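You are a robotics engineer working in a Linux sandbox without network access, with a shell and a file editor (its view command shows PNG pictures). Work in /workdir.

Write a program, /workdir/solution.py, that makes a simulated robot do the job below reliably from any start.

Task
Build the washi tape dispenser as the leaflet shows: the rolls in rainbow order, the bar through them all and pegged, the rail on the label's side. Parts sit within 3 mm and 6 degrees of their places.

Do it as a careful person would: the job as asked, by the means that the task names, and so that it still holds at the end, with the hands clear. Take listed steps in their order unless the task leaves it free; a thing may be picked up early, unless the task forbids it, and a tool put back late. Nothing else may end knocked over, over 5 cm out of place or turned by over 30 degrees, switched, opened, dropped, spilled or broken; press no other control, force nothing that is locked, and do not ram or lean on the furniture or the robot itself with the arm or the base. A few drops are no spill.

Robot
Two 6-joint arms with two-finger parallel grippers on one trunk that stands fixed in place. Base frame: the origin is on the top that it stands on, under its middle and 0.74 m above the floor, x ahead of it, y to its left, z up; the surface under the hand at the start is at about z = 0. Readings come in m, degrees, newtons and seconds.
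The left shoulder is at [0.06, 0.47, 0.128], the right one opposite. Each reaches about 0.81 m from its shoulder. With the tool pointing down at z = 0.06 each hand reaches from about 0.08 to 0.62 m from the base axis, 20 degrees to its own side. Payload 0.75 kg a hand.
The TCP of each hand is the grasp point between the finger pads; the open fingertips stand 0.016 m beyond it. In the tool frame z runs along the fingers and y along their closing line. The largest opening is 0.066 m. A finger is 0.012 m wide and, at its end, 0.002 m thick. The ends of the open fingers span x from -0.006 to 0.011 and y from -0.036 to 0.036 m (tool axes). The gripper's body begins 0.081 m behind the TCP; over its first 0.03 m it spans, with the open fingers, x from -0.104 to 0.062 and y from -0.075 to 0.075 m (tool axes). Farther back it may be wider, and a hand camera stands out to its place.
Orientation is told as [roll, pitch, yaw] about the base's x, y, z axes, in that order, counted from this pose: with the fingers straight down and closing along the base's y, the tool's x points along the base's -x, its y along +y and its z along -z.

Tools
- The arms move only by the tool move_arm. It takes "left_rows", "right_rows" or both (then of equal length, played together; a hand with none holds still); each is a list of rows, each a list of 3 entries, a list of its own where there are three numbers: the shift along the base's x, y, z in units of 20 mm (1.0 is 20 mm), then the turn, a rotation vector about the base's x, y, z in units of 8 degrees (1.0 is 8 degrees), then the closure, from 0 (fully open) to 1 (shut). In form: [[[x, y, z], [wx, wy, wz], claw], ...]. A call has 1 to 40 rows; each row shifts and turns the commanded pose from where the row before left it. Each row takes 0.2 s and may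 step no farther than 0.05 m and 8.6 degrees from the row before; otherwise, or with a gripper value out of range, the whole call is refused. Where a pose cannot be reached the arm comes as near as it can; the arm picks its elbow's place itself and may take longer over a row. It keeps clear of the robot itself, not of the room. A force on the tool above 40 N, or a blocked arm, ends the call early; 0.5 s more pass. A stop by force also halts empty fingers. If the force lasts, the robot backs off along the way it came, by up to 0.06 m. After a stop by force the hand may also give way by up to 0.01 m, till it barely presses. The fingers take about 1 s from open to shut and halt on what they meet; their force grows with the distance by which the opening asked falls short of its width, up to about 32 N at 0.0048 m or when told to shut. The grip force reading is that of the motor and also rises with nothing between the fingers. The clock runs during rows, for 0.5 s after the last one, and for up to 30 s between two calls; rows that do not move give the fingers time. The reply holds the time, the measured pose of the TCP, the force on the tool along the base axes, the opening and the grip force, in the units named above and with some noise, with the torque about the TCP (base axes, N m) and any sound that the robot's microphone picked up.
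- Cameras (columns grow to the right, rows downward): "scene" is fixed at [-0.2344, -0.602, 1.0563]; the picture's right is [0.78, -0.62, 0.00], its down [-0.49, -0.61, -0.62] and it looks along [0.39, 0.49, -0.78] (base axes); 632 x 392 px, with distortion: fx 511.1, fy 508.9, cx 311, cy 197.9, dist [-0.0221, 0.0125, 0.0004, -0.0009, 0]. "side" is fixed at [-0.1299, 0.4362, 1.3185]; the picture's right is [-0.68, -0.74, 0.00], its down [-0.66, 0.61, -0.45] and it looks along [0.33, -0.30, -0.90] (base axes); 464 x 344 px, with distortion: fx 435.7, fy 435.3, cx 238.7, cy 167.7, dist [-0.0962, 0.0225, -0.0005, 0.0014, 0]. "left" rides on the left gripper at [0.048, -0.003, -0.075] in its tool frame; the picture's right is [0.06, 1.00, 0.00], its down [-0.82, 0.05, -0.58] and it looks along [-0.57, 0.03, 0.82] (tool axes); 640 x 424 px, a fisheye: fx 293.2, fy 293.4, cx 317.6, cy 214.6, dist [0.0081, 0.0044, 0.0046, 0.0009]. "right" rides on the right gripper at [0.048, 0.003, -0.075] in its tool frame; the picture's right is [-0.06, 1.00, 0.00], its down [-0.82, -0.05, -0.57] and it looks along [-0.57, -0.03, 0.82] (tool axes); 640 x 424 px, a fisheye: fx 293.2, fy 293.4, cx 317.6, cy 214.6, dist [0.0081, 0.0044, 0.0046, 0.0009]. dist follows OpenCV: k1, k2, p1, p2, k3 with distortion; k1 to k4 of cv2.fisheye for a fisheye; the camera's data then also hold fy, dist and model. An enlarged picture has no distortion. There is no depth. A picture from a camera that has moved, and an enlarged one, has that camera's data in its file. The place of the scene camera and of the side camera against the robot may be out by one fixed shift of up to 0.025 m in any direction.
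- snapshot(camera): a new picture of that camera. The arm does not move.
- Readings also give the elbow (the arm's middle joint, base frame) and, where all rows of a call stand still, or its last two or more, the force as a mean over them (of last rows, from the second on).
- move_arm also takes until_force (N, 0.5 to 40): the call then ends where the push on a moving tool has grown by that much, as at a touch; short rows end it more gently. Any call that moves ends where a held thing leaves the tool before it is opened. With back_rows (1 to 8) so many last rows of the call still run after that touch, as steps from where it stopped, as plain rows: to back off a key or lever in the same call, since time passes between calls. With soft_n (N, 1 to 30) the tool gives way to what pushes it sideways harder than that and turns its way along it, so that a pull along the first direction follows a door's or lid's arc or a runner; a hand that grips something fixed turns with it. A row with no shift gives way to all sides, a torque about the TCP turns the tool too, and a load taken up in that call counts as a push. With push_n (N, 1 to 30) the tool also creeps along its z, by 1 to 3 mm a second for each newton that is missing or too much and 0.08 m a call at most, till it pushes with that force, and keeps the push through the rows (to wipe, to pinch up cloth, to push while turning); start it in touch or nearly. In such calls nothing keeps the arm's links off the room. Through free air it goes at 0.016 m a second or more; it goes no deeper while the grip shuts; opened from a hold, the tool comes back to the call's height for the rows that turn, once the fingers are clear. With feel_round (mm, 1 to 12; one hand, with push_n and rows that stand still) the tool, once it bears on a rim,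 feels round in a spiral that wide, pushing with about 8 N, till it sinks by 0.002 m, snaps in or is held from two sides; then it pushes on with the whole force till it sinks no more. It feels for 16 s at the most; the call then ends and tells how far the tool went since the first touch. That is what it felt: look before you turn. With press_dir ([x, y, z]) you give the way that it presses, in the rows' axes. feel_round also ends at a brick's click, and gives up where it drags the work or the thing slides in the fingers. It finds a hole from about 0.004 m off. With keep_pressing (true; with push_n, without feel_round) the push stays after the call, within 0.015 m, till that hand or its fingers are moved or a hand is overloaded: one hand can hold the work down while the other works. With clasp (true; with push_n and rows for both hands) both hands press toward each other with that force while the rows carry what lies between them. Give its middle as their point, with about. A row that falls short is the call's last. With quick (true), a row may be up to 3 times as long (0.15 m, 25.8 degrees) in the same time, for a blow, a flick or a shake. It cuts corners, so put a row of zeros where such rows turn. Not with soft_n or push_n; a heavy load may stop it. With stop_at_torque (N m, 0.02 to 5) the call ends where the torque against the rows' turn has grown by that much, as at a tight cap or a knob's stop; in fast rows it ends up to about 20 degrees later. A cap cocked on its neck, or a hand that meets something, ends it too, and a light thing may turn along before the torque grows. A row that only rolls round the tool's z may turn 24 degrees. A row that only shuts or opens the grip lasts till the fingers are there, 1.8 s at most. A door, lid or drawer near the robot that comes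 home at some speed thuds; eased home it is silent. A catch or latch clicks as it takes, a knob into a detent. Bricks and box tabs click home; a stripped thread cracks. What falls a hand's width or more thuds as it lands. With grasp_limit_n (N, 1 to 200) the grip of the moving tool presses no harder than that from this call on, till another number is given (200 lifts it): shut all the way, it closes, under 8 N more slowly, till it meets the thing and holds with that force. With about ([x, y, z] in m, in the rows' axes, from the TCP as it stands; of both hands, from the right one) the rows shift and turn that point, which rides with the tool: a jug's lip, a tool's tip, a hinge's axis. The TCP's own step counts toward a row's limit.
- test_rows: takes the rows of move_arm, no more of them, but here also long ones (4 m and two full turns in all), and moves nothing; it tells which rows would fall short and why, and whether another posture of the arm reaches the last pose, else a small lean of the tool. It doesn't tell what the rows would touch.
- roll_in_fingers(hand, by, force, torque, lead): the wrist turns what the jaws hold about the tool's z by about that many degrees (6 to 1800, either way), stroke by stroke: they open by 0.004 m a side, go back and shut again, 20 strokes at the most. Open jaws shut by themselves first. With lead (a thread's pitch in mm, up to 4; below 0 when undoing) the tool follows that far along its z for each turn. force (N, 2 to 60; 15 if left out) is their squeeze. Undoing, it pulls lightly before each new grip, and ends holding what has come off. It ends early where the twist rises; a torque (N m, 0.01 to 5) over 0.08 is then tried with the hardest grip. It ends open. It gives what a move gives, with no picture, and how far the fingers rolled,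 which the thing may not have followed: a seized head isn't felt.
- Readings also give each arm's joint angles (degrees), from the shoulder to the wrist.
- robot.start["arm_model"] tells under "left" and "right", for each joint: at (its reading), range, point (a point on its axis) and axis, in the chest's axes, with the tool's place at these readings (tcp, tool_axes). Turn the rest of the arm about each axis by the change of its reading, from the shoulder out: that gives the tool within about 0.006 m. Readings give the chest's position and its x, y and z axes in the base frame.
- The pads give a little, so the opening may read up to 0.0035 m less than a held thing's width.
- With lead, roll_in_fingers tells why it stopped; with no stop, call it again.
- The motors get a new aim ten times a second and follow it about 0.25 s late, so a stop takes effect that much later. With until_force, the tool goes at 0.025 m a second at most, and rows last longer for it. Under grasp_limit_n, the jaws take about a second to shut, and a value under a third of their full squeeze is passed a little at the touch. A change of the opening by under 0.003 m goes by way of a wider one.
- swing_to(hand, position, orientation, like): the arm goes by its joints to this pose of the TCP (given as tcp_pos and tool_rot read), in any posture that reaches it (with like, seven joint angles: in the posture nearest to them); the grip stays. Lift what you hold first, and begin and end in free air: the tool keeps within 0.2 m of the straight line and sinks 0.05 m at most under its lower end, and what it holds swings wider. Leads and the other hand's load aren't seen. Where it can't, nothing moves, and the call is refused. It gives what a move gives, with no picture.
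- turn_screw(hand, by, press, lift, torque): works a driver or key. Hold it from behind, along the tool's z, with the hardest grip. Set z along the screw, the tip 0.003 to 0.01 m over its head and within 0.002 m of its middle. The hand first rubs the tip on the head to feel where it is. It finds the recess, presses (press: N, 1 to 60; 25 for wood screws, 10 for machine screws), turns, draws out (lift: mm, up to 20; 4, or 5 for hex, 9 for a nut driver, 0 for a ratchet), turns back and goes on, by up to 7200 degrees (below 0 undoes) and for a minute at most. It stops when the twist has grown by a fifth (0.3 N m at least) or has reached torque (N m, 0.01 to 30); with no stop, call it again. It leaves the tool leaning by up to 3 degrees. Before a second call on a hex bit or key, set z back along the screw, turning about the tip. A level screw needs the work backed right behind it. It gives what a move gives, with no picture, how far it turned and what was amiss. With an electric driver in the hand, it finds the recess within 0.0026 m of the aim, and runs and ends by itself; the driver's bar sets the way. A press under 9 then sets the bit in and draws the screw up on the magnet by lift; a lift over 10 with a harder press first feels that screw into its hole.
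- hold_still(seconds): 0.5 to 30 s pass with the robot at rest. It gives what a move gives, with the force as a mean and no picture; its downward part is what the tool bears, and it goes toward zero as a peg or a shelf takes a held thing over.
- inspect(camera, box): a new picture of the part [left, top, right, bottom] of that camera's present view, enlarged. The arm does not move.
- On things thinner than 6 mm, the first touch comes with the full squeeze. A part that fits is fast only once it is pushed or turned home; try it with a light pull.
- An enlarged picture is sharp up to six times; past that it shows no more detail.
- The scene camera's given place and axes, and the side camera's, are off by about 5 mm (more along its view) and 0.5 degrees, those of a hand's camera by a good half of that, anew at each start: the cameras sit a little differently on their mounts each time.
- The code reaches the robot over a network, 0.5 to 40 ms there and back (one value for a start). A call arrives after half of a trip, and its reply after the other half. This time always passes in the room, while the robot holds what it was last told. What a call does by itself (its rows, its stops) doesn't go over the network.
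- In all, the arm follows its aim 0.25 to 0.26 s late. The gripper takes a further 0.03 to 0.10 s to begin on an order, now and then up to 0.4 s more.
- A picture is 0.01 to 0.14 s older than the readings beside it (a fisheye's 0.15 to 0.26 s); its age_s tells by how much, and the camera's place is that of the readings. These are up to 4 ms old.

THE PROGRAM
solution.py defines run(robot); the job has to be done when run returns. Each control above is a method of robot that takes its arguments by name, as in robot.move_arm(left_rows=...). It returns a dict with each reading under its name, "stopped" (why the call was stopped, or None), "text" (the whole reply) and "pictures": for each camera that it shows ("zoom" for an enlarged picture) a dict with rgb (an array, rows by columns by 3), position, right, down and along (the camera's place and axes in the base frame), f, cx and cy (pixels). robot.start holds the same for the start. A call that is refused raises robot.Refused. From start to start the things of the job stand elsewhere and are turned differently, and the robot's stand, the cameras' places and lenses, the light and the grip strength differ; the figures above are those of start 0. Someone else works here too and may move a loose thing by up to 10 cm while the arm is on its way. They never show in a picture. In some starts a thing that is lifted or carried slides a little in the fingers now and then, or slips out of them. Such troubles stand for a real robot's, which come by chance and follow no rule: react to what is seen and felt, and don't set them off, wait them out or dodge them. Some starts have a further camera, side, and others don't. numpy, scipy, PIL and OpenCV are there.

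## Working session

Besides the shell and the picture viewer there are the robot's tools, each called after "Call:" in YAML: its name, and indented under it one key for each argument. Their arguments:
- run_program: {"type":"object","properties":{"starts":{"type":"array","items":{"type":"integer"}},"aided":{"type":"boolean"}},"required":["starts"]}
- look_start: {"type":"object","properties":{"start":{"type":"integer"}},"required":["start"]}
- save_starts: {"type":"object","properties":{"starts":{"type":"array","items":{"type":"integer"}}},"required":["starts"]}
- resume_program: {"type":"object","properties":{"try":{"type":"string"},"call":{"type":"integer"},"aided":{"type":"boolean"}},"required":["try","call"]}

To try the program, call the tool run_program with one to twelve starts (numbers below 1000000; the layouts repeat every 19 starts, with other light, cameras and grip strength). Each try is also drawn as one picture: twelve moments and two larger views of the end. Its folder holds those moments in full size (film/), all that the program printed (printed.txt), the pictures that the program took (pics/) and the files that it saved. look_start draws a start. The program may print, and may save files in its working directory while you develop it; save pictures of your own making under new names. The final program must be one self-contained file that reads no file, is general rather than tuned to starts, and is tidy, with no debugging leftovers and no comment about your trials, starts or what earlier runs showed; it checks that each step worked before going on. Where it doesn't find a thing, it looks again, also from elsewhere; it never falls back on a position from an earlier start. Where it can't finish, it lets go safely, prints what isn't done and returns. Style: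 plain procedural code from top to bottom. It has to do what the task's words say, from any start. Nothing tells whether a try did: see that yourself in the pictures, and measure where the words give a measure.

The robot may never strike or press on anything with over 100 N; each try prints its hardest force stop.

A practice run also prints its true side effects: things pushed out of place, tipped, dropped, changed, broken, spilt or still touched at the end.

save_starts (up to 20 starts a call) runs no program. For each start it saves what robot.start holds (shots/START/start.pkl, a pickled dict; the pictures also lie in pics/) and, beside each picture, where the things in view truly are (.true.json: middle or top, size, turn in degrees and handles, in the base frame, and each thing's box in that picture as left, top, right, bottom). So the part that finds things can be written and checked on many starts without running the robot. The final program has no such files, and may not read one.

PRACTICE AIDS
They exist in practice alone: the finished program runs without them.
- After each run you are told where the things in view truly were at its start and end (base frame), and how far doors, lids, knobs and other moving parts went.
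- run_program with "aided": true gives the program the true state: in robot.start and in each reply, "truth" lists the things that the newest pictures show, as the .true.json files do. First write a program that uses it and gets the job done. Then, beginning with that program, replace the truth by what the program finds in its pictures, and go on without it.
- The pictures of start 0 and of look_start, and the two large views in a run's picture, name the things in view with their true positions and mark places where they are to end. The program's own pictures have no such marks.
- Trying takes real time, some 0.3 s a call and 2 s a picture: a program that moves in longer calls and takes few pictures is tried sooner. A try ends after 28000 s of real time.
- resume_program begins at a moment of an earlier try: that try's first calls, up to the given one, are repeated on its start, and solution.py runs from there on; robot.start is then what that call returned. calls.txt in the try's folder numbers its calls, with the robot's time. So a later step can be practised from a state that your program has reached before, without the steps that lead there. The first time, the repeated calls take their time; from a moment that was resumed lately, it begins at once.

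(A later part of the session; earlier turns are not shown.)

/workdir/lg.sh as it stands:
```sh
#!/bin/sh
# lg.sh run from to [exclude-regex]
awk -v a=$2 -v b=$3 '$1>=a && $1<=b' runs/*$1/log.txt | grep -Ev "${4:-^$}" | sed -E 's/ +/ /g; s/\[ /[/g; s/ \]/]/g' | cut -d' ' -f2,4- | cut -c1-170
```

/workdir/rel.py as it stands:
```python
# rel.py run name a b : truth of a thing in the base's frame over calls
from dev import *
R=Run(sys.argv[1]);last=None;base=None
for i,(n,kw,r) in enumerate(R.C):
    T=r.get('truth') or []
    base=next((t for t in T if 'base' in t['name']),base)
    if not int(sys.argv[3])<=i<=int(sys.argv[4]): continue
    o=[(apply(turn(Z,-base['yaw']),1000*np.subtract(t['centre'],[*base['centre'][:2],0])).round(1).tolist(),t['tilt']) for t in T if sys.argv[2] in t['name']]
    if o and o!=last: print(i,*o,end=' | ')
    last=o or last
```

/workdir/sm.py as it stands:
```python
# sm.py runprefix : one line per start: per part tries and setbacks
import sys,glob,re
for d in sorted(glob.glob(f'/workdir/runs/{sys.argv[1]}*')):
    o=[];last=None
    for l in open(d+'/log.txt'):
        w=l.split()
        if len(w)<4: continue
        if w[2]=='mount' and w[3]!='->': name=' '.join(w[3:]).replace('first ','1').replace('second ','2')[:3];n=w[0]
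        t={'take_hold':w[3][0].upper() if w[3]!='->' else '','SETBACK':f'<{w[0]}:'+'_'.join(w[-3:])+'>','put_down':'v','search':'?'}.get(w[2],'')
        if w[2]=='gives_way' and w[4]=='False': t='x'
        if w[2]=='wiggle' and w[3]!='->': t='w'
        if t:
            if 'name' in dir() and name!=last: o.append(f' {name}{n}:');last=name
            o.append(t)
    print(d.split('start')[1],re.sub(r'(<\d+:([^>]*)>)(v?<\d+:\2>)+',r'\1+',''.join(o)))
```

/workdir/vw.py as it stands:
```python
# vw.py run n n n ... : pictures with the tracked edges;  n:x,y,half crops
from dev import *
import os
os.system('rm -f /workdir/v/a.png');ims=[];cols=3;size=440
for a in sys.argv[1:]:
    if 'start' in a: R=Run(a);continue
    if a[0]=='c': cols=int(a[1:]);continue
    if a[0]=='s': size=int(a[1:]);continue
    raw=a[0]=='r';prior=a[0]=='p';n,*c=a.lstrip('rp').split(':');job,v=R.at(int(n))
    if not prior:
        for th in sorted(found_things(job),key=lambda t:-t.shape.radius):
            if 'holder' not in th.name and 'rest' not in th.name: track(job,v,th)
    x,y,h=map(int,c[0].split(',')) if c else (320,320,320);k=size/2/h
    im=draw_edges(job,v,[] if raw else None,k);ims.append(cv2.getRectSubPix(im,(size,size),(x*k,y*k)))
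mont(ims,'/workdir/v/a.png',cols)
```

Call:
run_program:
  starts: [64,65,68,70,71,72,75,78,79,88,92,93]
  aided: true

```text
start 64: the program ran to its end; ended at 1291 s after 943 calls; force stops 0; side effects: none; picture: runs/025_start64/film.png
truly, at the start (base frame, m): dispenser base middle [0.377, -0.155, 0.015], turned -82.0 degrees; dotted tape roll middle [0.254, 0.253, 0.029], turned 179.0 degrees; dotted tape roll middle [0.257, 0.403, 0.029], turned 179.0 degrees; dotted tape roll middle [0.253, 0.153, 0.029], turned 179.0 degrees; dotted tape roll middle [0.255, 0.303, 0.029], turned 179.0 degrees; dotted tape roll middle [0.254, 0.203, 0.029], turned 179.0 degrees; dotted tape roll middle [0.256, 0.353, 0.029], turned 179.0 degrees; end cheek middle [0.406, 0.283, 0.035], turned -108.0 degrees; lock peg middle [0.169, 0.224, 0.006], turned -116.0 degrees; end cheek middle [0.389, 0.23, 0.035], turned -108.0 degrees; lock peg middle [0.387, 0.419, 0.006], turned -48.0 degrees; spindle bar middle [0.14, -0.249, 0.018], turned -63.0 degrees; notched rail middle [0.187, -0.225, 0.016], turned -63.0 degrees; parts holder middle [0.383, 0.211, 0.011], turned -108.0 degrees; roll holder middle [0.254, 0.278, 0.007], turned -91.0 degrees; bar rest middle [0.164, -0.237, 0.007], turned -63.0 degrees
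truly, at the end (base frame, m): dispenser base middle [0.378, -0.154, 0.015], turned -82.0 degrees; dotted tape roll middle [0.37, -0.107, 0.033], turned 9.0 degrees; dotted tape roll middle [0.373, -0.125, 0.033], turned 9.0 degrees; dotted tape roll middle [0.378, -0.144, 0.033], turned -172.0 degrees; dotted tape roll middle [0.381, -0.163, 0.033], turned -171.0 degrees; dotted tape roll middle [0.383, -0.183, 0.033], turned -171.0 degrees; dotted tape roll middle [0.386, -0.202, 0.033], turned 8.0 degrees; end cheek middle [0.369, -0.089, 0.037], turned -82.0 degrees; lock peg middle [0.366, -0.075, 0.041], turned -70.0 degrees; end cheek middle [0.388, -0.219, 0.037], turned -82.0 degrees; lock peg middle [0.39, -0.231, 0.041], turned -66.0 degrees; spindle bar middle [0.378, -0.153, 0.038], turned 99.0 degrees; notched rail middle [0.356, -0.157, 0.063], turned -81.0 degrees; roll holder middle [0.255, 0.278, 0.007], turned -91.0 degrees; bar rest middle [0.164, -0.237, 0.007], turned -63.0 degrees; parts holder middle [0.383, 0.212, 0.011], turned -108.0 degrees
The dispenser is built.

start 65: the program ran to its end; ended at 1050 s after 822 calls; force stops 0; side effects: none; picture: runs/025_start65/film.png
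truly, at the start (base frame, m): dispenser base middle [0.144, -0.093, 0.015], turned -179.0 degrees; dotted tape roll middle [0.113, 0.101, 0.029], turned 171.0 degrees; dotted tape roll middle [0.137, 0.249, 0.029], turned 171.0 degrees; dotted tape roll middle [0.097, 0.002, 0.029], turned 171.0 degrees; dotted tape roll middle [0.121, 0.15, 0.029], turned 171.0 degrees; dotted tape roll middle [0.105, 0.051, 0.029], turned 171.0 degrees; dotted tape roll middle [0.129, 0.199, 0.029], turned 171.0 degrees; end cheek middle [0.418, 0.162, 0.035], turned -101.0 degrees; lock peg middle [0.288, 0.416, 0.006], turned -88.0 degrees; end cheek middle [0.408, 0.108, 0.035], turned -101.0 degrees; lock peg middle [0.199, 0.273, 0.006], turned 47.0 degrees; spindle bar middle [0.298, -0.152, 0.018], turned -118.0 degrees; notched rail middle [0.343, -0.176, 0.016], turned -118.0 degrees; bar rest middle [0.32, -0.164, 0.007], turned -118.0 degrees; parts holder middle [0.404, 0.089, 0.011], turned -101.0 degrees; roll holder middle [0.116, 0.125, 0.007], turned -99.0 degrees
truly, at the end (base frame, m): dispenser base middle [0.152, -0.103, 0.015], turned -179.0 degrees; dotted tape roll middle [0.201, -0.101, 0.033], turned -89.0 degrees; dotted tape roll middle [0.181, -0.102, 0.033], turned 92.0 degrees; dotted tape roll middle [0.162, -0.102, 0.033], turned 91.0 degrees; dotted tape roll middle [0.142, -0.104, 0.033], turned 91.0 degrees; dotted tape roll middle [0.123, -0.104, 0.033], turned 91.0 degrees; dotted tape roll middle [0.104, -0.103, 0.033], turned -89.0 degrees; end cheek middle [0.086, -0.104, 0.037], turned -179.0 degrees; lock peg middle [0.232, -0.102, 0.041], turned 15.0 degrees; end cheek middle [0.218, -0.101, 0.037], turned -179.0 degrees; lock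 peg middle [0.073, -0.104, 0.041], turned -168.0 degrees; spindle bar middle [0.153, -0.103, 0.038], turned 1.0 degrees; notched rail middle [0.151, -0.08, 0.063], turned -179.0 degrees; bar rest middle [0.32, -0.164, 0.007], turned -118.0 degrees; roll holder middle [0.117, 0.125, 0.007], turned -99.0 degrees
The dispenser is built.

start 68: the program ran to its end; ended at 1479 s after 1110 calls; force stops 0; side effects: none; picture: runs/025_start68/film.png
truly, at the start (base frame, m): dispenser base middle [0.418, -0.257, 0.015], turned -69.0 degrees; dotted tape roll middle [0.154, 0.188, 0.029], turned 165.0 degrees; dotted tape roll middle [0.192, 0.333, 0.029], turned 165.0 degrees; dotted tape roll middle [0.129, 0.091, 0.029], turned 165.0 degrees; dotted tape roll middle [0.167, 0.236, 0.029], turned 165.0 degrees; dotted tape roll middle [0.142, 0.139, 0.029], turned 165.0 degrees; dotted tape roll middle [0.18, 0.285, 0.029], turned 165.0 degrees; end cheek middle [0.359, 0.368, 0.035], turned -89.0 degrees; lock peg middle [0.438, 0.004, 0.006], turned -115.0 degrees; end cheek middle [0.361, 0.313, 0.035], turned -89.0 degrees; lock peg middle [0.425, 0.117, 0.006], turned 175.0 degrees; spindle bar middle [0.149, -0.175, 0.018], turned -85.0 degrees; notched rail middle [0.201, -0.171, 0.016], turned -85.0 degrees; bar rest middle [0.175, -0.173, 0.007], turned -85.0 degrees; parts holder middle [0.361, 0.293, 0.011], turned -89.0 degrees; roll holder middle [0.16, 0.212, 0.007], turned -105.0 degrees
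truly, at the end (base frame, m): dispenser base middle [0.423, -0.254, 0.015], turned -71.0 degrees; dotted tape roll middle [0.408, -0.209, 0.033], turned -160.0 degrees; dotted tape roll middle [0.413, -0.227, 0.033], turned 19.0 degrees; dotted tape roll middle [0.421, -0.245, 0.033], turned -161.0 degrees; dotted tape roll middle [0.426, -0.264, 0.033], turned 19.0 degrees; dotted tape roll middle [0.433, -0.281, 0.033], turned -160.0 degrees; dotted tape roll middle [0.439, -0.299, 0.033], turned -161.0 degrees; end cheek middle [0.4, -0.192, 0.037], turned -71.0 degrees; lock peg middle [0.395, -0.18, 0.041], turned -65.0 degrees; end cheek middle [0.444, -0.316, 0.037], turned -71.0 degrees; lock peg middle [0.449, -0.33, 0.041], turned -52.0 degrees; spindle bar middle [0.422, -0.255, 0.038], turned -70.0 degrees; notched rail middle [0.401, -0.261, 0.063], turned 109.0 degrees; parts holder middle [0.361, 0.293, 0.011], turned -89.0 degrees; roll holder middle [0.161, 0.212, 0.007], turned -104.0 degrees; bar rest middle [0.175, -0.173, 0.007], turned -85.0 degrees
the rail does not go in
The dispenser is built.

start 70: the program ran to its end; ended at 952 s after 721 calls; force stops 0; side effects: none; picture: runs/025_start70/film.png
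truly, at the start (base frame, m): dispenser base middle [0.208, -0.013, 0.015], turned 169.0 degrees; dotted tape roll middle [0.162, 0.201, 0.029], turned -163.0 degrees; dotted tape roll middle [0.118, 0.344, 0.029], turned -163.0 degrees; dotted tape roll middle [0.191, 0.105, 0.029], turned -163.0 degrees; dotted tape roll middle [0.147, 0.249, 0.029], turned -163.0 degrees; dotted tape roll middle [0.177, 0.153, 0.029], turned -163.0 degrees; dotted tape roll middle [0.133, 0.297, 0.029], turned -163.0 degrees; end cheek middle [0.372, 0.296, 0.035], turned -117.0 degrees; lock peg middle [0.317, 0.008, 0.006], turned 64.0 degrees; end cheek middle [0.347, 0.247, 0.035], turned -117.0 degrees; lock peg middle [0.225, -0.111, 0.006], turned 26.0 degrees; spindle bar middle [0.1, -0.301, 0.018], turned -55.0 degrees; notched rail middle [0.142, -0.271, 0.016], turned -55.0 degrees; leaflet middle [0.561, 0.019, 0.133], turned -81.0 degrees; parts holder middle [0.338, 0.229, 0.011], turned -117.0 degrees; roll holder middle [0.154, 0.225, 0.007], turned -73.0 degrees
truly, at the end (base frame, m): dispenser base middle [0.187, 0.005, 0.015], turned 160.0 degrees; dotted tape roll middle [0.232, -0.012, 0.033], turned 70.0 degrees; dotted tape roll middle [0.213, -0.006, 0.033], turned 70.0 degrees; dotted tape roll middle [0.196, 0.0, 0.033], turned 70.0 degrees; dotted tape roll middle [0.179, 0.009, 0.033], turned -110.0 degrees; dotted tape roll middle [0.161, 0.015, 0.033], turned -110.0 degrees; dotted tape roll middle [0.143, 0.022, 0.033], turned -110.0 degrees; end cheek middle [0.249, -0.017, 0.037], turned 160.0 degrees; lock peg middle [0.263, -0.021, 0.041], turned 152.0 degrees; end cheek middle [0.125, 0.027, 0.037], turned 160.0 degrees; lock peg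 middle [0.113, 0.032, 0.041], turned 176.0 degrees; spindle bar middle [0.188, 0.005, 0.038], turned 160.0 degrees; notched rail middle [0.195, 0.026, 0.063], turned -20.0 degrees; bar rest middle [0.121, -0.286, 0.007], turned -55.0 degrees; parts holder middle [0.338, 0.229, 0.011], turned -117.0 degrees; roll holder middle [0.155, 0.225, 0.007], turned -73.0 degrees
The dispenser is built.

start 71: the program ran to its end; ended at 1199 s after 864 calls; force stops 0; side effects: none; picture: runs/025_start71/film.png
truly, at the start (base frame, m): dispenser base middle [0.391, -0.175, 0.015], turned 85.0 degrees; dotted tape roll middle [0.153, 0.174, 0.029], turned 165.0 degrees; dotted tape roll middle [0.19, 0.32, 0.029], turned 165.0 degrees; dotted tape roll middle [0.127, 0.078, 0.029], turned 165.0 degrees; dotted tape roll middle [0.165, 0.223, 0.029], turned 165.0 degrees; dotted tape roll middle [0.14, 0.126, 0.029], turned 165.0 degrees; dotted tape roll middle [0.178, 0.271, 0.029], turned 165.0 degrees; end cheek middle [0.35, 0.252, 0.035], turned -60.0 degrees; lock peg middle [0.493, 0.277, 0.006], turned 177.0 degrees; end cheek middle [0.378, 0.205, 0.035], turned -60.0 degrees; lock peg middle [0.284, 0.504, 0.006], turned 62.0 degrees; spindle bar middle [0.15, -0.164, 0.018], turned -91.0 degrees; notched rail middle [0.202, -0.164, 0.016], turned -91.0 degrees; bar rest middle [0.176, -0.164, 0.007], turned -91.0 degrees; parts holder middle [0.388, 0.188, 0.011], turned -60.0 degrees; leaflet middle [0.614, -0.022, 0.133], turned -85.0 degrees
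truly, at the end (base frame, m): dispenser base middle [0.394, -0.174, 0.015], turned 85.0 degrees; dotted tape roll middle [0.391, -0.221, 0.033], turned -5.0 degrees; dotted tape roll middle [0.392, -0.202, 0.033], turned 175.0 degrees; dotted tape roll middle [0.392, -0.184, 0.033], turned -5.0 degrees; dotted tape roll middle [0.393, -0.165, 0.033], turned 175.0 degrees; dotted tape roll middle [0.395, -0.146, 0.033], turned -5.0 degrees; dotted tape roll middle [0.398, -0.127, 0.033], turned 175.0 degrees; end cheek middle [0.399, -0.108, 0.037], turned 85.0 degrees; lock peg middle [0.388, -0.254, 0.041], turned 25.0 degrees; end cheek middle [0.388, -0.24, 0.037], turned 85.0 degrees; lock peg middle [0.401, -0.096, 0.041], turned -83.0 degrees; spindle bar middle [0.394, -0.175, 0.038], turned -95.0 degrees; notched rail middle [0.416, -0.176, 0.063], turned 85.0 degrees; roll holder middle [0.159, 0.199, 0.007], turned -104.0 degrees; parts holder middle [0.388, 0.188, 0.011], turned -60.0 degrees; bar rest middle [0.176, -0.165, 0.007], turned -91.0 degrees
the first peg is not where it was
The dispenser is built.

start 72: the program ran to its end; ended at 1082 s after 804 calls; force stops 0; side effects: none; picture: runs/025_start72/film.png
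truly, at the start (base frame, m): dispenser base middle [0.341, -0.254, 0.015], turned -119.0 degrees; dotted tape roll middle [0.241, 0.1, 0.029], turned -172.0 degrees; dotted tape roll middle [0.221, 0.249, 0.029], turned -172.0 degrees; dotted tape roll middle [0.254, 0.001, 0.029], turned -172.0 degrees; dotted tape roll middle [0.234, 0.15, 0.029], turned -172.0 degrees; dotted tape roll middle [0.248, 0.05, 0.029], turned -172.0 degrees; dotted tape roll middle [0.227, 0.199, 0.029], turned -172.0 degrees; end cheek middle [0.411, 0.182, 0.035], turned -76.0 degrees; lock peg middle [0.113, 0.1, 0.006], turned 112.0 degrees; end cheek middle [0.424, 0.128, 0.035], turned -76.0 degrees; lock peg middle [0.346, 0.219, 0.006], turned -4.0 degrees; spindle bar middle [0.057, -0.286, 0.018], turned -114.0 degrees; notched rail middle [0.105, -0.307, 0.016], turned -114.0 degrees; parts holder middle [0.429, 0.109, 0.011], turned -76.0 degrees; roll holder middle [0.236, 0.125, 0.007], turned -82.0 degrees; leaflet middle [0.587, -0.24, 0.133], turned -91.0 degrees
truly, at the end (base frame, m): dispenser base middle [0.354, -0.251, 0.015], turned -118.0 degrees; dotted tape roll middle [0.378, -0.209, 0.033], turned 152.0 degrees; dotted tape roll middle [0.368, -0.226, 0.033], turned 152.0 degrees; dotted tape roll middle [0.359, -0.243, 0.033], turned 152.0 degrees; dotted tape roll middle [0.35, -0.26, 0.033], turned 152.0 degrees; dotted tape roll middle [0.341, -0.276, 0.033], turned 152.0 degrees; dotted tape roll middle [0.331, -0.293, 0.033], turned 152.0 degrees; end cheek middle [0.322, -0.309, 0.037], turned -118.0 degrees; lock peg middle [0.316, -0.32, 0.041], turned -107.0 degrees; end cheek middle [0.385, -0.193, 0.037], turned -118.0 degrees; lock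 peg middle [0.393, -0.182, 0.041], turned 73.0 degrees; spindle bar middle [0.354, -0.252, 0.038], turned 61.0 degrees; notched rail middle [0.334, -0.24, 0.063], turned -119.0 degrees; bar rest middle [0.081, -0.297, 0.007], turned -114.0 degrees; roll holder middle [0.238, 0.124, 0.007], turned -83.0 degrees; leaflet middle [0.587, -0.24, 0.133], turned -91.0 degrees
The dispenser is built.

start 75: the program ran to its end; ended at 1054 s after 794 calls; force stops 0; side effects: none; picture: runs/025_start75/film.png
truly, at the start (base frame, m): dispenser base middle [0.322, -0.129, 0.015], turned -90.0 degrees; dotted tape roll middle [0.257, 0.12, 0.029], turned 177.0 degrees; dotted tape roll middle [0.265, 0.269, 0.029], turned 177.0 degrees; dotted tape roll middle [0.251, 0.02, 0.029], turned 177.0 degrees; dotted tape roll middle [0.26, 0.169, 0.029], turned 177.0 degrees; dotted tape roll middle [0.254, 0.07, 0.029], turned 177.0 degrees; dotted tape roll middle [0.262, 0.219, 0.029], turned 177.0 degrees; end cheek middle [0.382, 0.213, 0.035], turned -95.0 degrees; lock peg middle [0.378, 0.0, 0.006], turned 21.0 degrees; end cheek middle [0.378, 0.159, 0.035], turned -95.0 degrees; lock peg middle [0.139, 0.088, 0.006], turned 16.0 degrees; spindle bar middle [0.118, -0.247, 0.018], turned -98.0 degrees; notched rail middle [0.17, -0.254, 0.016], turned -98.0 degrees; parts holder middle [0.376, 0.139, 0.011], turned -95.0 degrees; roll holder middle [0.257, 0.145, 0.007], turned -93.0 degrees; bar rest middle [0.144, -0.251, 0.007], turned -98.0 degrees
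truly, at the end (base frame, m): dispenser base middle [0.321, -0.127, 0.015], turned -90.0 degrees; dotted tape roll middle [0.321, -0.078, 0.033], turned -179.0 degrees; dotted tape roll middle [0.321, -0.097, 0.033], turned -180.0 degrees; dotted tape roll middle [0.322, -0.117, 0.033], turned -179.0 degrees; dotted tape roll middle [0.322, -0.136, 0.033], turned -179.0 degrees; dotted tape roll middle [0.322, -0.155, 0.033], turned -180.0 degrees; dotted tape roll middle [0.322, -0.174, 0.033], turned -180.0 degrees; end cheek middle [0.322, -0.193, 0.037], turned -90.0 degrees; lock peg middle [0.321, -0.048, 0.041], turned 101.0 degrees; end cheek middle [0.321, -0.061, 0.037], turned -90.0 degrees; lock peg middle [0.321, -0.206, 0.041], turned 105.0 degrees; spindle bar middle [0.321, -0.127, 0.038], turned -90.0 degrees; notched rail middle [0.299, -0.127, 0.063], turned -89.0 degrees; bar rest middle [0.144, -0.251, 0.007], turned -98.0 degrees; roll holder middle [0.258, 0.145, 0.007], turned -93.0 degrees; parts holder middle [0.376, 0.141, 0.011], turned -95.0 degrees
The dispenser is built.

start 78: the program ran to its end; ended at 967 s after 740 calls; force stops 0; side effects: none; picture: runs/025_start78/film.png
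truly, at the start (base frame, m): dispenser base middle [0.139, 0.013, 0.015], turned 105.0 degrees; dotted tape roll middle [0.227, 0.277, 0.029], turned 168.0 degrees; dotted tape roll middle [0.259, 0.424, 0.029], turned 168.0 degrees; dotted tape roll middle [0.205, 0.179, 0.029], turned 168.0 degrees; dotted tape roll middle [0.237, 0.326, 0.029], turned 168.0 degrees; dotted tape roll middle [0.216, 0.228, 0.029], turned 168.0 degrees; dotted tape roll middle [0.248, 0.375, 0.029], turned 168.0 degrees; end cheek middle [0.358, 0.368, 0.035], turned -81.0 degrees; lock peg middle [0.467, 0.084, 0.006], turned -78.0 degrees; end cheek middle [0.366, 0.314, 0.035], turned -81.0 degrees; lock peg middle [0.483, 0.111, 0.006], turned -16.0 degrees; spindle bar middle [0.339, -0.162, 0.018], turned -84.0 degrees; notched rail middle [0.391, -0.157, 0.016], turned -84.0 degrees; parts holder middle [0.37, 0.294, 0.011], turned -81.0 degrees; roll holder middle [0.231, 0.302, 0.007], turned -102.0 degrees; bar rest middle [0.365, -0.159, 0.007], turned -84.0 degrees
truly, at the end (base frame, m): dispenser base middle [0.139, 0.013, 0.015], turned 105.0 degrees; dotted tape roll middle [0.15, -0.033, 0.033], turned 15.0 degrees; dotted tape roll middle [0.147, -0.015, 0.033], turned -165.0 degrees; dotted tape roll middle [0.142, 0.004, 0.033], turned -165.0 degrees; dotted tape roll middle [0.137, 0.022, 0.033], turned -165.0 degrees; dotted tape roll middle [0.132, 0.042, 0.033], turned -165.0 degrees; dotted tape roll middle [0.127, 0.06, 0.033], turned -165.0 degrees; end cheek middle [0.156, -0.05, 0.037], turned 105.0 degrees; lock peg middle [0.161, -0.064, 0.041], turned 116.0 degrees; end cheek middle [0.122, 0.077, 0.037], turned 105.0 degrees; lock peg middle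 [0.119, 0.09, 0.041], turned -179.0 degrees; spindle bar middle [0.14, 0.013, 0.038], turned -75.0 degrees; notched rail middle [0.161, 0.02, 0.063], turned -75.0 degrees; roll holder middle [0.232, 0.302, 0.007], turned -102.0 degrees; parts holder middle [0.37, 0.294, 0.011], turned -81.0 degrees; bar rest middle [0.364, -0.16, 0.007], turned -84.0 degrees
The dispenser is built.

start 79: the program ran to its end; ended at 903 s after 733 calls; force stops 0; side effects: none; picture: runs/025_start79/film.png
truly, at the start (base frame, m): dispenser base middle [0.195, -0.084, 0.015], turned -152.0 degrees; dotted tape roll middle [0.245, 0.141, 0.029], turned 176.0 degrees; dotted tape roll middle [0.256, 0.291, 0.029], turned 176.0 degrees; dotted tape roll middle [0.237, 0.041, 0.029], turned 176.0 degrees; dotted tape roll middle [0.248, 0.191, 0.029], turned 176.0 degrees; dotted tape roll middle [0.241, 0.091, 0.029], turned 176.0 degrees; dotted tape roll middle [0.252, 0.241, 0.029], turned 176.0 degrees; end cheek middle [0.388, 0.255, 0.035], turned -84.0 degrees; lock peg middle [0.464, -0.026, 0.006], turned -118.0 degrees; end cheek middle [0.394, 0.201, 0.035], turned -84.0 degrees; lock peg middle [0.376, -0.11, 0.006], turned -7.0 degrees; spindle bar middle [0.344, -0.365, 0.018], turned -70.0 degrees; notched rail middle [0.393, -0.348, 0.016], turned -70.0 degrees; parts holder middle [0.396, 0.181, 0.011], turned -84.0 degrees; roll holder middle [0.246, 0.166, 0.007], turned -94.0 degrees; bar rest middle [0.369, -0.356, 0.007], turned -70.0 degrees
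truly, at the end (base frame, m): dispenser base middle [0.194, -0.084, 0.015], turned -152.0 degrees; dotted tape roll middle [0.237, -0.06, 0.033], turned -63.0 degrees; dotted tape roll middle [0.221, -0.071, 0.033], turned 118.0 degrees; dotted tape roll middle [0.203, -0.079, 0.033], turned -62.0 degrees; dotted tape roll middle [0.186, -0.089, 0.033], turned 118.0 degrees; dotted tape roll middle [0.17, -0.098, 0.033], turned 118.0 degrees; dotted tape roll middle [0.152, -0.105, 0.033], turned -62.0 degrees; end cheek middle [0.136, -0.114, 0.037], turned -153.0 degrees; lock peg middle [0.264, -0.047, 0.041], turned -141.0 degrees; end cheek middle [0.253, -0.053, 0.037], turned -153.0 degrees; lock peg middle [0.124, -0.121, 0.041], turned 41.0 degrees; spindle bar middle [0.195, -0.084, 0.038], turned 28.0 degrees; notched rail middle [0.185, -0.064, 0.063], turned -153.0 degrees; bar rest middle [0.368, -0.357, 0.007], turned -70.0 degrees; roll holder middle [0.247, 0.166, 0.007], turned -95.0 degrees; parts holder middle [0.395, 0.185, 0.011], turned -84.0 degrees
The dispenser is built.

start 88: the program ran to its end; ended at 1249 s after 916 calls; force stops 0; side effects: none; picture: runs/025_start88/film.png
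truly, at the start (base frame, m): dispenser base middle [0.23, -0.048, 0.015], turned -8.0 degrees; dotted tape roll middle [0.225, 0.16, 0.029], turned -178.0 degrees; dotted tape roll middle [0.22, 0.31, 0.029], turned -178.0 degrees; dotted tape roll middle [0.228, 0.06, 0.029], turned -178.0 degrees; dotted tape roll middle [0.223, 0.21, 0.029], turned -178.0 degrees; dotted tape roll middle [0.227, 0.11, 0.029], turned -178.0 degrees; dotted tape roll middle [0.222, 0.26, 0.029], turned -178.0 degrees; end cheek middle [0.483, 0.204, 0.035], turned -94.0 degrees; lock peg middle [0.397, 0.187, 0.006], turned 4.0 degrees; end cheek middle [0.479, 0.149, 0.035], turned -94.0 degrees; lock peg middle [0.331, -0.317, 0.006], turned 94.0 degrees; spindle bar middle [0.237, -0.253, 0.018], turned -81.0 degrees; notched rail middle [0.288, -0.245, 0.016], turned -81.0 degrees; roll holder middle [0.223, 0.185, 0.007], turned -88.0 degrees; parts holder middle [0.478, 0.129, 0.011], turned -94.0 degrees; bar rest middle [0.263, -0.249, 0.007], turned -81.0 degrees
truly, at the end (base frame, m): dispenser base middle [0.226, -0.085, 0.015], turned 17.0 degrees; dotted tape roll middle [0.18, -0.098, 0.033], turned -73.0 degrees; dotted tape roll middle [0.199, -0.094, 0.033], turned 107.0 degrees; dotted tape roll middle [0.216, -0.087, 0.033], turned -72.0 degrees; dotted tape roll middle [0.235, -0.081, 0.033], turned -72.0 degrees; dotted tape roll middle [0.253, -0.076, 0.033], turned -73.0 degrees; dotted tape roll middle [0.271, -0.07, 0.033], turned -73.0 degrees; end cheek middle [0.289, -0.066, 0.037], turned 17.0 degrees; lock peg middle [0.302, -0.062, 0.041], turned 32.0 degrees; end cheek middle [0.163, -0.105, 0.037], turned 17.0 degrees; lock peg middle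 [0.15, -0.11, 0.041], turned -149.0 degrees; spindle bar middle [0.226, -0.085, 0.038], turned -163.0 degrees; notched rail middle [0.232, -0.107, 0.063], turned 18.0 degrees; bar rest middle [0.263, -0.249, 0.007], turned -81.0 degrees; roll holder middle [0.224, 0.186, 0.007], turned -88.0 degrees; leaflet middle [0.525, -0.235, 0.133], turned -91.0 degrees
the first cheek is not where it was
The dispenser is built.

start 92: the program ran to its end; ended at 1018 s after 803 calls; force stops 0; side effects: none; picture: runs/025_start92/film.png
truly, at the start (base frame, m): dispenser base middle [0.176, 0.01, 0.015], turned 50.0 degrees; dotted tape roll middle [0.235, 0.252, 0.029], turned 28.0 degrees; dotted tape roll middle [0.203, 0.338, 0.03], turned -152.0 degrees; dotted tape roll middle [0.279, 0.159, 0.029], turned 24.0 degrees; dotted tape roll middle [0.222, 0.276, 0.022], turned 97.0 degrees; dotted tape roll middle [0.268, 0.186, 0.022], turned 79.0 degrees; dotted tape roll middle [0.205, 0.312, 0.027], turned 74.0 degrees; end cheek middle [0.408, 0.251, 0.035], turned -120.0 degrees; lock peg middle [0.244, -0.115, 0.014], turned 37.0 degrees; end cheek middle [0.38, 0.204, 0.035], turned -120.0 degrees; lock peg middle [0.3, -0.094, 0.014], turned -8.0 degrees; spindle bar middle [0.088, -0.19, 0.018], turned -119.0 degrees; notched rail middle [0.134, -0.215, 0.016], turned -119.0 degrees; parts holder middle [0.371, 0.186, 0.011], turned -120.0 degrees; roll holder middle [0.223, 0.277, 0.007], turned -65.0 degrees; leaflet middle [0.596, -0.092, 0.133], turned -86.0 degrees
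truly, at the end (base frame, m): dispenser base middle [0.176, 0.01, 0.015], turned 50.0 degrees; dotted tape roll middle [0.146, -0.027, 0.033], turned 140.0 degrees; dotted tape roll middle [0.156, -0.012, 0.033], turned 140.0 degrees; dotted tape roll middle [0.169, 0.004, 0.033], turned 140.0 degrees; dotted tape roll middle [0.182, 0.017, 0.033], turned 140.0 degrees; dotted tape roll middle [0.196, 0.032, 0.033], turned 140.0 degrees; dotted tape roll middle [0.207, 0.047, 0.033], turned -40.0 degrees; end cheek middle [0.219, 0.061, 0.037], turned 50.0 degrees; lock peg middle [0.227, 0.072, 0.041], turned 3.0 degrees; end cheek middle [0.134, -0.041, 0.037], turned 50.0 degrees; lock peg middle [0.126, -0.05, 0.041], turned 109.0 degrees; spindle bar middle [0.177, 0.011, 0.038], turned -130.0 degrees; notched rail middle [0.194, -0.004, 0.063], turned -130.0 degrees; roll holder middle [0.223, 0.277, 0.007], turned -65.0 degrees; parts holder middle [0.373, 0.189, 0.011], turned -119.0 degrees; bar rest middle [0.111, -0.202, 0.007], turned -119.0 degrees
the violet roll is not where it was
The dispenser is built.

start 93: the program ran to its end; ended at 845 s after 604 calls; force stops 0; side effects: none; picture: runs/025_start93/film.png
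truly, at the start (base frame, m): dispenser base middle [0.187, -0.088, 0.015], turned -158.0 degrees; dotted tape roll middle [0.281, 0.199, 0.029], turned 158.0 degrees; dotted tape roll middle [0.338, 0.338, 0.029], turned 158.0 degrees; dotted tape roll middle [0.243, 0.107, 0.029], turned 158.0 degrees; dotted tape roll middle [0.3, 0.245, 0.029], turned 158.0 degrees; dotted tape roll middle [0.262, 0.153, 0.029], turned 158.0 degrees; dotted tape roll middle [0.319, 0.292, 0.029], turned 158.0 degrees; end cheek middle [0.517, 0.263, 0.035], turned -121.0 degrees; lock peg middle [0.038, 0.253, 0.006], turned 47.0 degrees; end cheek middle [0.489, 0.216, 0.035], turned -121.0 degrees; lock peg middle [0.269, 0.01, 0.006], turned 47.0 degrees; spindle bar middle [0.171, -0.267, 0.018], turned -109.0 degrees; notched rail middle [0.22, -0.284, 0.016], turned -109.0 degrees; roll holder middle [0.29, 0.223, 0.007], turned -112.0 degrees; parts holder middle [0.479, 0.198, 0.011], turned -121.0 degrees; bar rest middle [0.196, -0.275, 0.007], turned -109.0 degrees
truly, at the end (base frame, m): dispenser base middle [0.189, -0.086, 0.015], turned -158.0 degrees; dotted tape roll middle [0.233, -0.067, 0.033], turned -67.0 degrees; dotted tape roll middle [0.216, -0.074, 0.033], turned -67.0 degrees; dotted tape roll middle [0.198, -0.082, 0.033], turned -68.0 degrees; dotted tape roll middle [0.181, -0.09, 0.033], turned -68.0 degrees; dotted tape roll middle [0.163, -0.098, 0.033], turned 113.0 degrees; dotted tape roll middle [0.143, -0.104, 0.033], turned -68.0 degrees; end cheek middle [0.25, -0.062, 0.037], turned -158.0 degrees; lock peg middle [0.038, 0.253, 0.006], turned 47.0 degrees; end cheek middle [0.128, -0.112, 0.037], turned -158.0 degrees; lock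 peg middle [0.294, 0.002, 0.013], turned 112.0 degrees; spindle bar middle [0.189, -0.087, 0.038], turned 22.0 degrees; notched rail middle [0.22, -0.284, 0.016], turned -109.0 degrees; bar rest middle [0.196, -0.275, 0.007], turned -109.0 degrees; roll holder middle [0.291, 0.222, 0.007], turned -112.0 degrees; parts holder middle [0.48, 0.199, 0.011], turned -120.0 degrees
the right hand does not see the first peg
the first peg is not where it was
the first peg is not where it was
the first peg is not where it was
the first peg is not where it was
the first peg is not where it was
Not in place: first peg, second peg, rail
```

```bash
cd /workdir; ./py sm.py 025; n=$(grep "mount first peg" runs/025_start93/log.txt | head -1 | awk '{print $1}'); ./lg.sh 025_start93 $n 700 'see (base|.* roll|bar|.* cheek|roll holder|parts holder|rail)|slide' | cut -c1-170 | head -120; grep "find.*peg" runs/025_start93/log.txt | head -3
```

```text
64  1ch35:L 2ch94:LR red165:LR ora220:LR yel281:R gre330:L blu374:LR vio446:LR bar526:RwL 1pe645:L 2pe714:LR rai797:RwwxwwxwwL
65  1pe927:RR 1ch64:L 2ch120:Lw red169:R ora225:L yel280:Lw gre339:R blu383:R vio421:R bar466:RR 1pe583:LR 2pe665:LR rai759:Rw
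68  1ch35:LR 2ch105:LR red174:LR ora232:LR yel289:R gre329:LR blu388:R vio428:LR bar502:R 1pe597:R 2pe674:LR rai759:Rwwxwwxwwxwwxwwxwwxwwxwwx<985:not_go_in>wwxwwxw
70  rai991:RL 1ch67:L 2ch109:L red156:L ora201:L yel237:L gre276:L blu317:L vio357:L bar398:R 1pe493:R 2pe565:RL rai650:Rww
71  1ch35:LR 2ch105:LR red178:LR ora231:LR yel290:R gre327:LR blu383:R vio426:LR bar485:Rw 1pe582:L<595:where_it_was>?LR 2pe690:L rai760:RwxR
72  1pe849:R 1ch50:RLR 2ch137:LR red197:R ora234:LR yel288:R gre333:R blu379:R vio420:LR bar486:R 1pe567:LR 2pe660:LR rai743:Rww
75  1ch35:Lw 2ch99:LR red175:R ora219:L yel268:R gre314:L blu356:R vio398:LR bar474:LL 1pe577:RL 2pe666:R rai736:R
78  1ch35:L 2ch85:L red132:L ora168:L yel214:L gre252:L blu289:L vio330:L bar373:L 1pe465:R 2pe533:LRLR rai675:Rw
79  1ch35:L 2ch88:L red143:L ora183:Lw yel223:R gre268:L blu313:R vio356:L bar403:R 1pe489:L 2pe560:Rx rai670:Rw
88  rai670:R 1ch52:<64:where_it_was>?LR 2ch146:L red207:R ora245:LR yel305:R gre353:LR blu413:R vio455:L bar502:RR 1pe602:RLR 2pe731:LRR rai847:?Rw
92  1ch35:L 2ch85:L red137:L ora173:LR yel236:L gre280:LR blu350:LR vio415:<421:where_it_was>?LR bar503:L 1pe598:R 2pe667:L rai742:Rw
93  1ch35:L 2ch79:L red133:L ora169:L yel210:R gre254:L blu301:L vio343:L bar390:R 1pe485:LR<511:the_first_peg>v?<534:where_it_was>?<550:where_it_was>?<566:where_it_was>?<582:where_it_was>?<598:where_it_was>
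485 gauge_depth -> [0.8 0.2 0. -0.3 -0. 0.] [3s]
485 mount -> DONE bar [10s]
485 mount first peg
488 see first peg l488:s0.85 c0.81 L79 d1.1/1.2
491 see first peg l491:s0.83 c0.83 L79 d0.8/1.1
491 grip_values -> [5.2 1.6 7.6 11.2 16.3 12.7] 
491 first_grip -> 
492 take_hold left first peg pad[2.5 0. -9.] z[-1. 0. -0.] y[0. -1. -0.] q[-64.3 48.6 63.4 -1.7 71.3 -19.]
495 see first peg l495:s0.91 c0.82 L75 d0.9/0.3
498 see first peg l498:s0.90 c0.89 L73 d0.4/0.5
501 settle -> [0.5 0.3 -0.3 -0.1 -0. -0.5] 
502 take_hold -> width 3.5 
505 see first peg l505:-
505 check_hold -> w3.5 off[-0.1 0. -1.2 -0. 0. 0.] 
505 grip_values -> [5.2 1.6 7.6 11.3 16.3 12.7] 
508 see first peg l508:-
508 check_hold -> w3.5 off[-0.1 0. -1.2 -0. 0. 0.] 
508 take_hold right first peg pad[-0.9 0. 9.9] z[0.3 0. -1.] y[0. -1. 0.] q[32.9 39.8 82.8 65.1 81.4 81.8]
511 see first peg r511:s0.18 c0.20 L41 d4.4/0.4
511 SETBACK the right hand does not see the first peg
516 mount first peg
518 see first peg l518:-
518 check_hold -> w3.5 off[-0.1 0. -1.2 -0. 0. 0.] 
518 put_down left
522 search first peg
528 see second peg l525:- r528:-
528 find -> first peg [301.9 -3.4 14.] z[-0. 0. 1.] 
531 see first peg r531:s0.23 c0.63 L58 d5.9/6.2
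534 see first peg l534:s0.15 c0.41 L61 d4.8/4.2
534 SETBACK the first peg is not where it was
538 mount first peg
538 search first peg
544 see second peg l541:- r544:-
544 find -> first peg [301.9 3.2 13.9] z[-0. 0. 1.] 
547 see first peg r547:s0.21 c0.49 L61 d1.3/6.1
550 see first peg l550:s0.39 c0.36 L61 d3.0/1.9
550 SETBACK the first peg is not where it was
554 mount first peg
554 search first peg
560 see second peg l557:- r560:-
560 find -> first peg [301.4 -3.5 13.8] z[-0. 0. 1.] 
563 see first peg r563:s0.35 c0.46 L59 d5.6/1.0
566 see first peg l566:s0.19 c0.39 L61 d2.7/2.9
566 SETBACK the first peg is not where it was
570 mount first peg
570 search first peg
576 see second peg l573:- r576:-
576 find -> first peg [301.8 3.2 13.8] z[-0. 0. 1.] 
579 see first peg r579:s0.33 c0.52 L62 d3.7/9.3
582 see first peg l582:s0.16 c0.46 L61 d1.3/16.4
582 SETBACK the first peg is not where it was
586 mount first peg
586 search first peg
592 see second peg l589:- r592:-
592 find -> first peg [301.9 -3. 13.7] z[-0. 0.1 1.] 
595 see first peg r595:s0.33 c0.47 L59 d6.4/2.5
598 see first peg l598:s0.27 c0.46 L61 d5.7/8.3
598 SETBACK the first peg is not where it was
  29    16 find -> first peg [277.5   9.8   6.5] z[ 0.7 -0.7 -0. ] 
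  29    16 find -> second peg [ 44.5 254.3   6.4] z[ 0.7 -0.7 -0. ] 
 528   697   find -> first peg [301.9  -3.4  14. ] z[-0.  0.  1.] 
```

```bash
cd /workdir && ./py rel.py 025_start93 peg 495 540 2>&1 | cut -c1-150 | head -30; ./py vw.py 025_start93 498 505 508 511 531 534 c3 s450
```

```text
495 ([13.0, -370.9, 6.0], 90) ([-110.1, -59.0, 6.0], 90) | 502 ([13.0, -370.9, 6.0], 90) ([-111.4, -59.6, 6.0], 89) | 503 ([13.0, -370.9, 6.0], 90) ([
```

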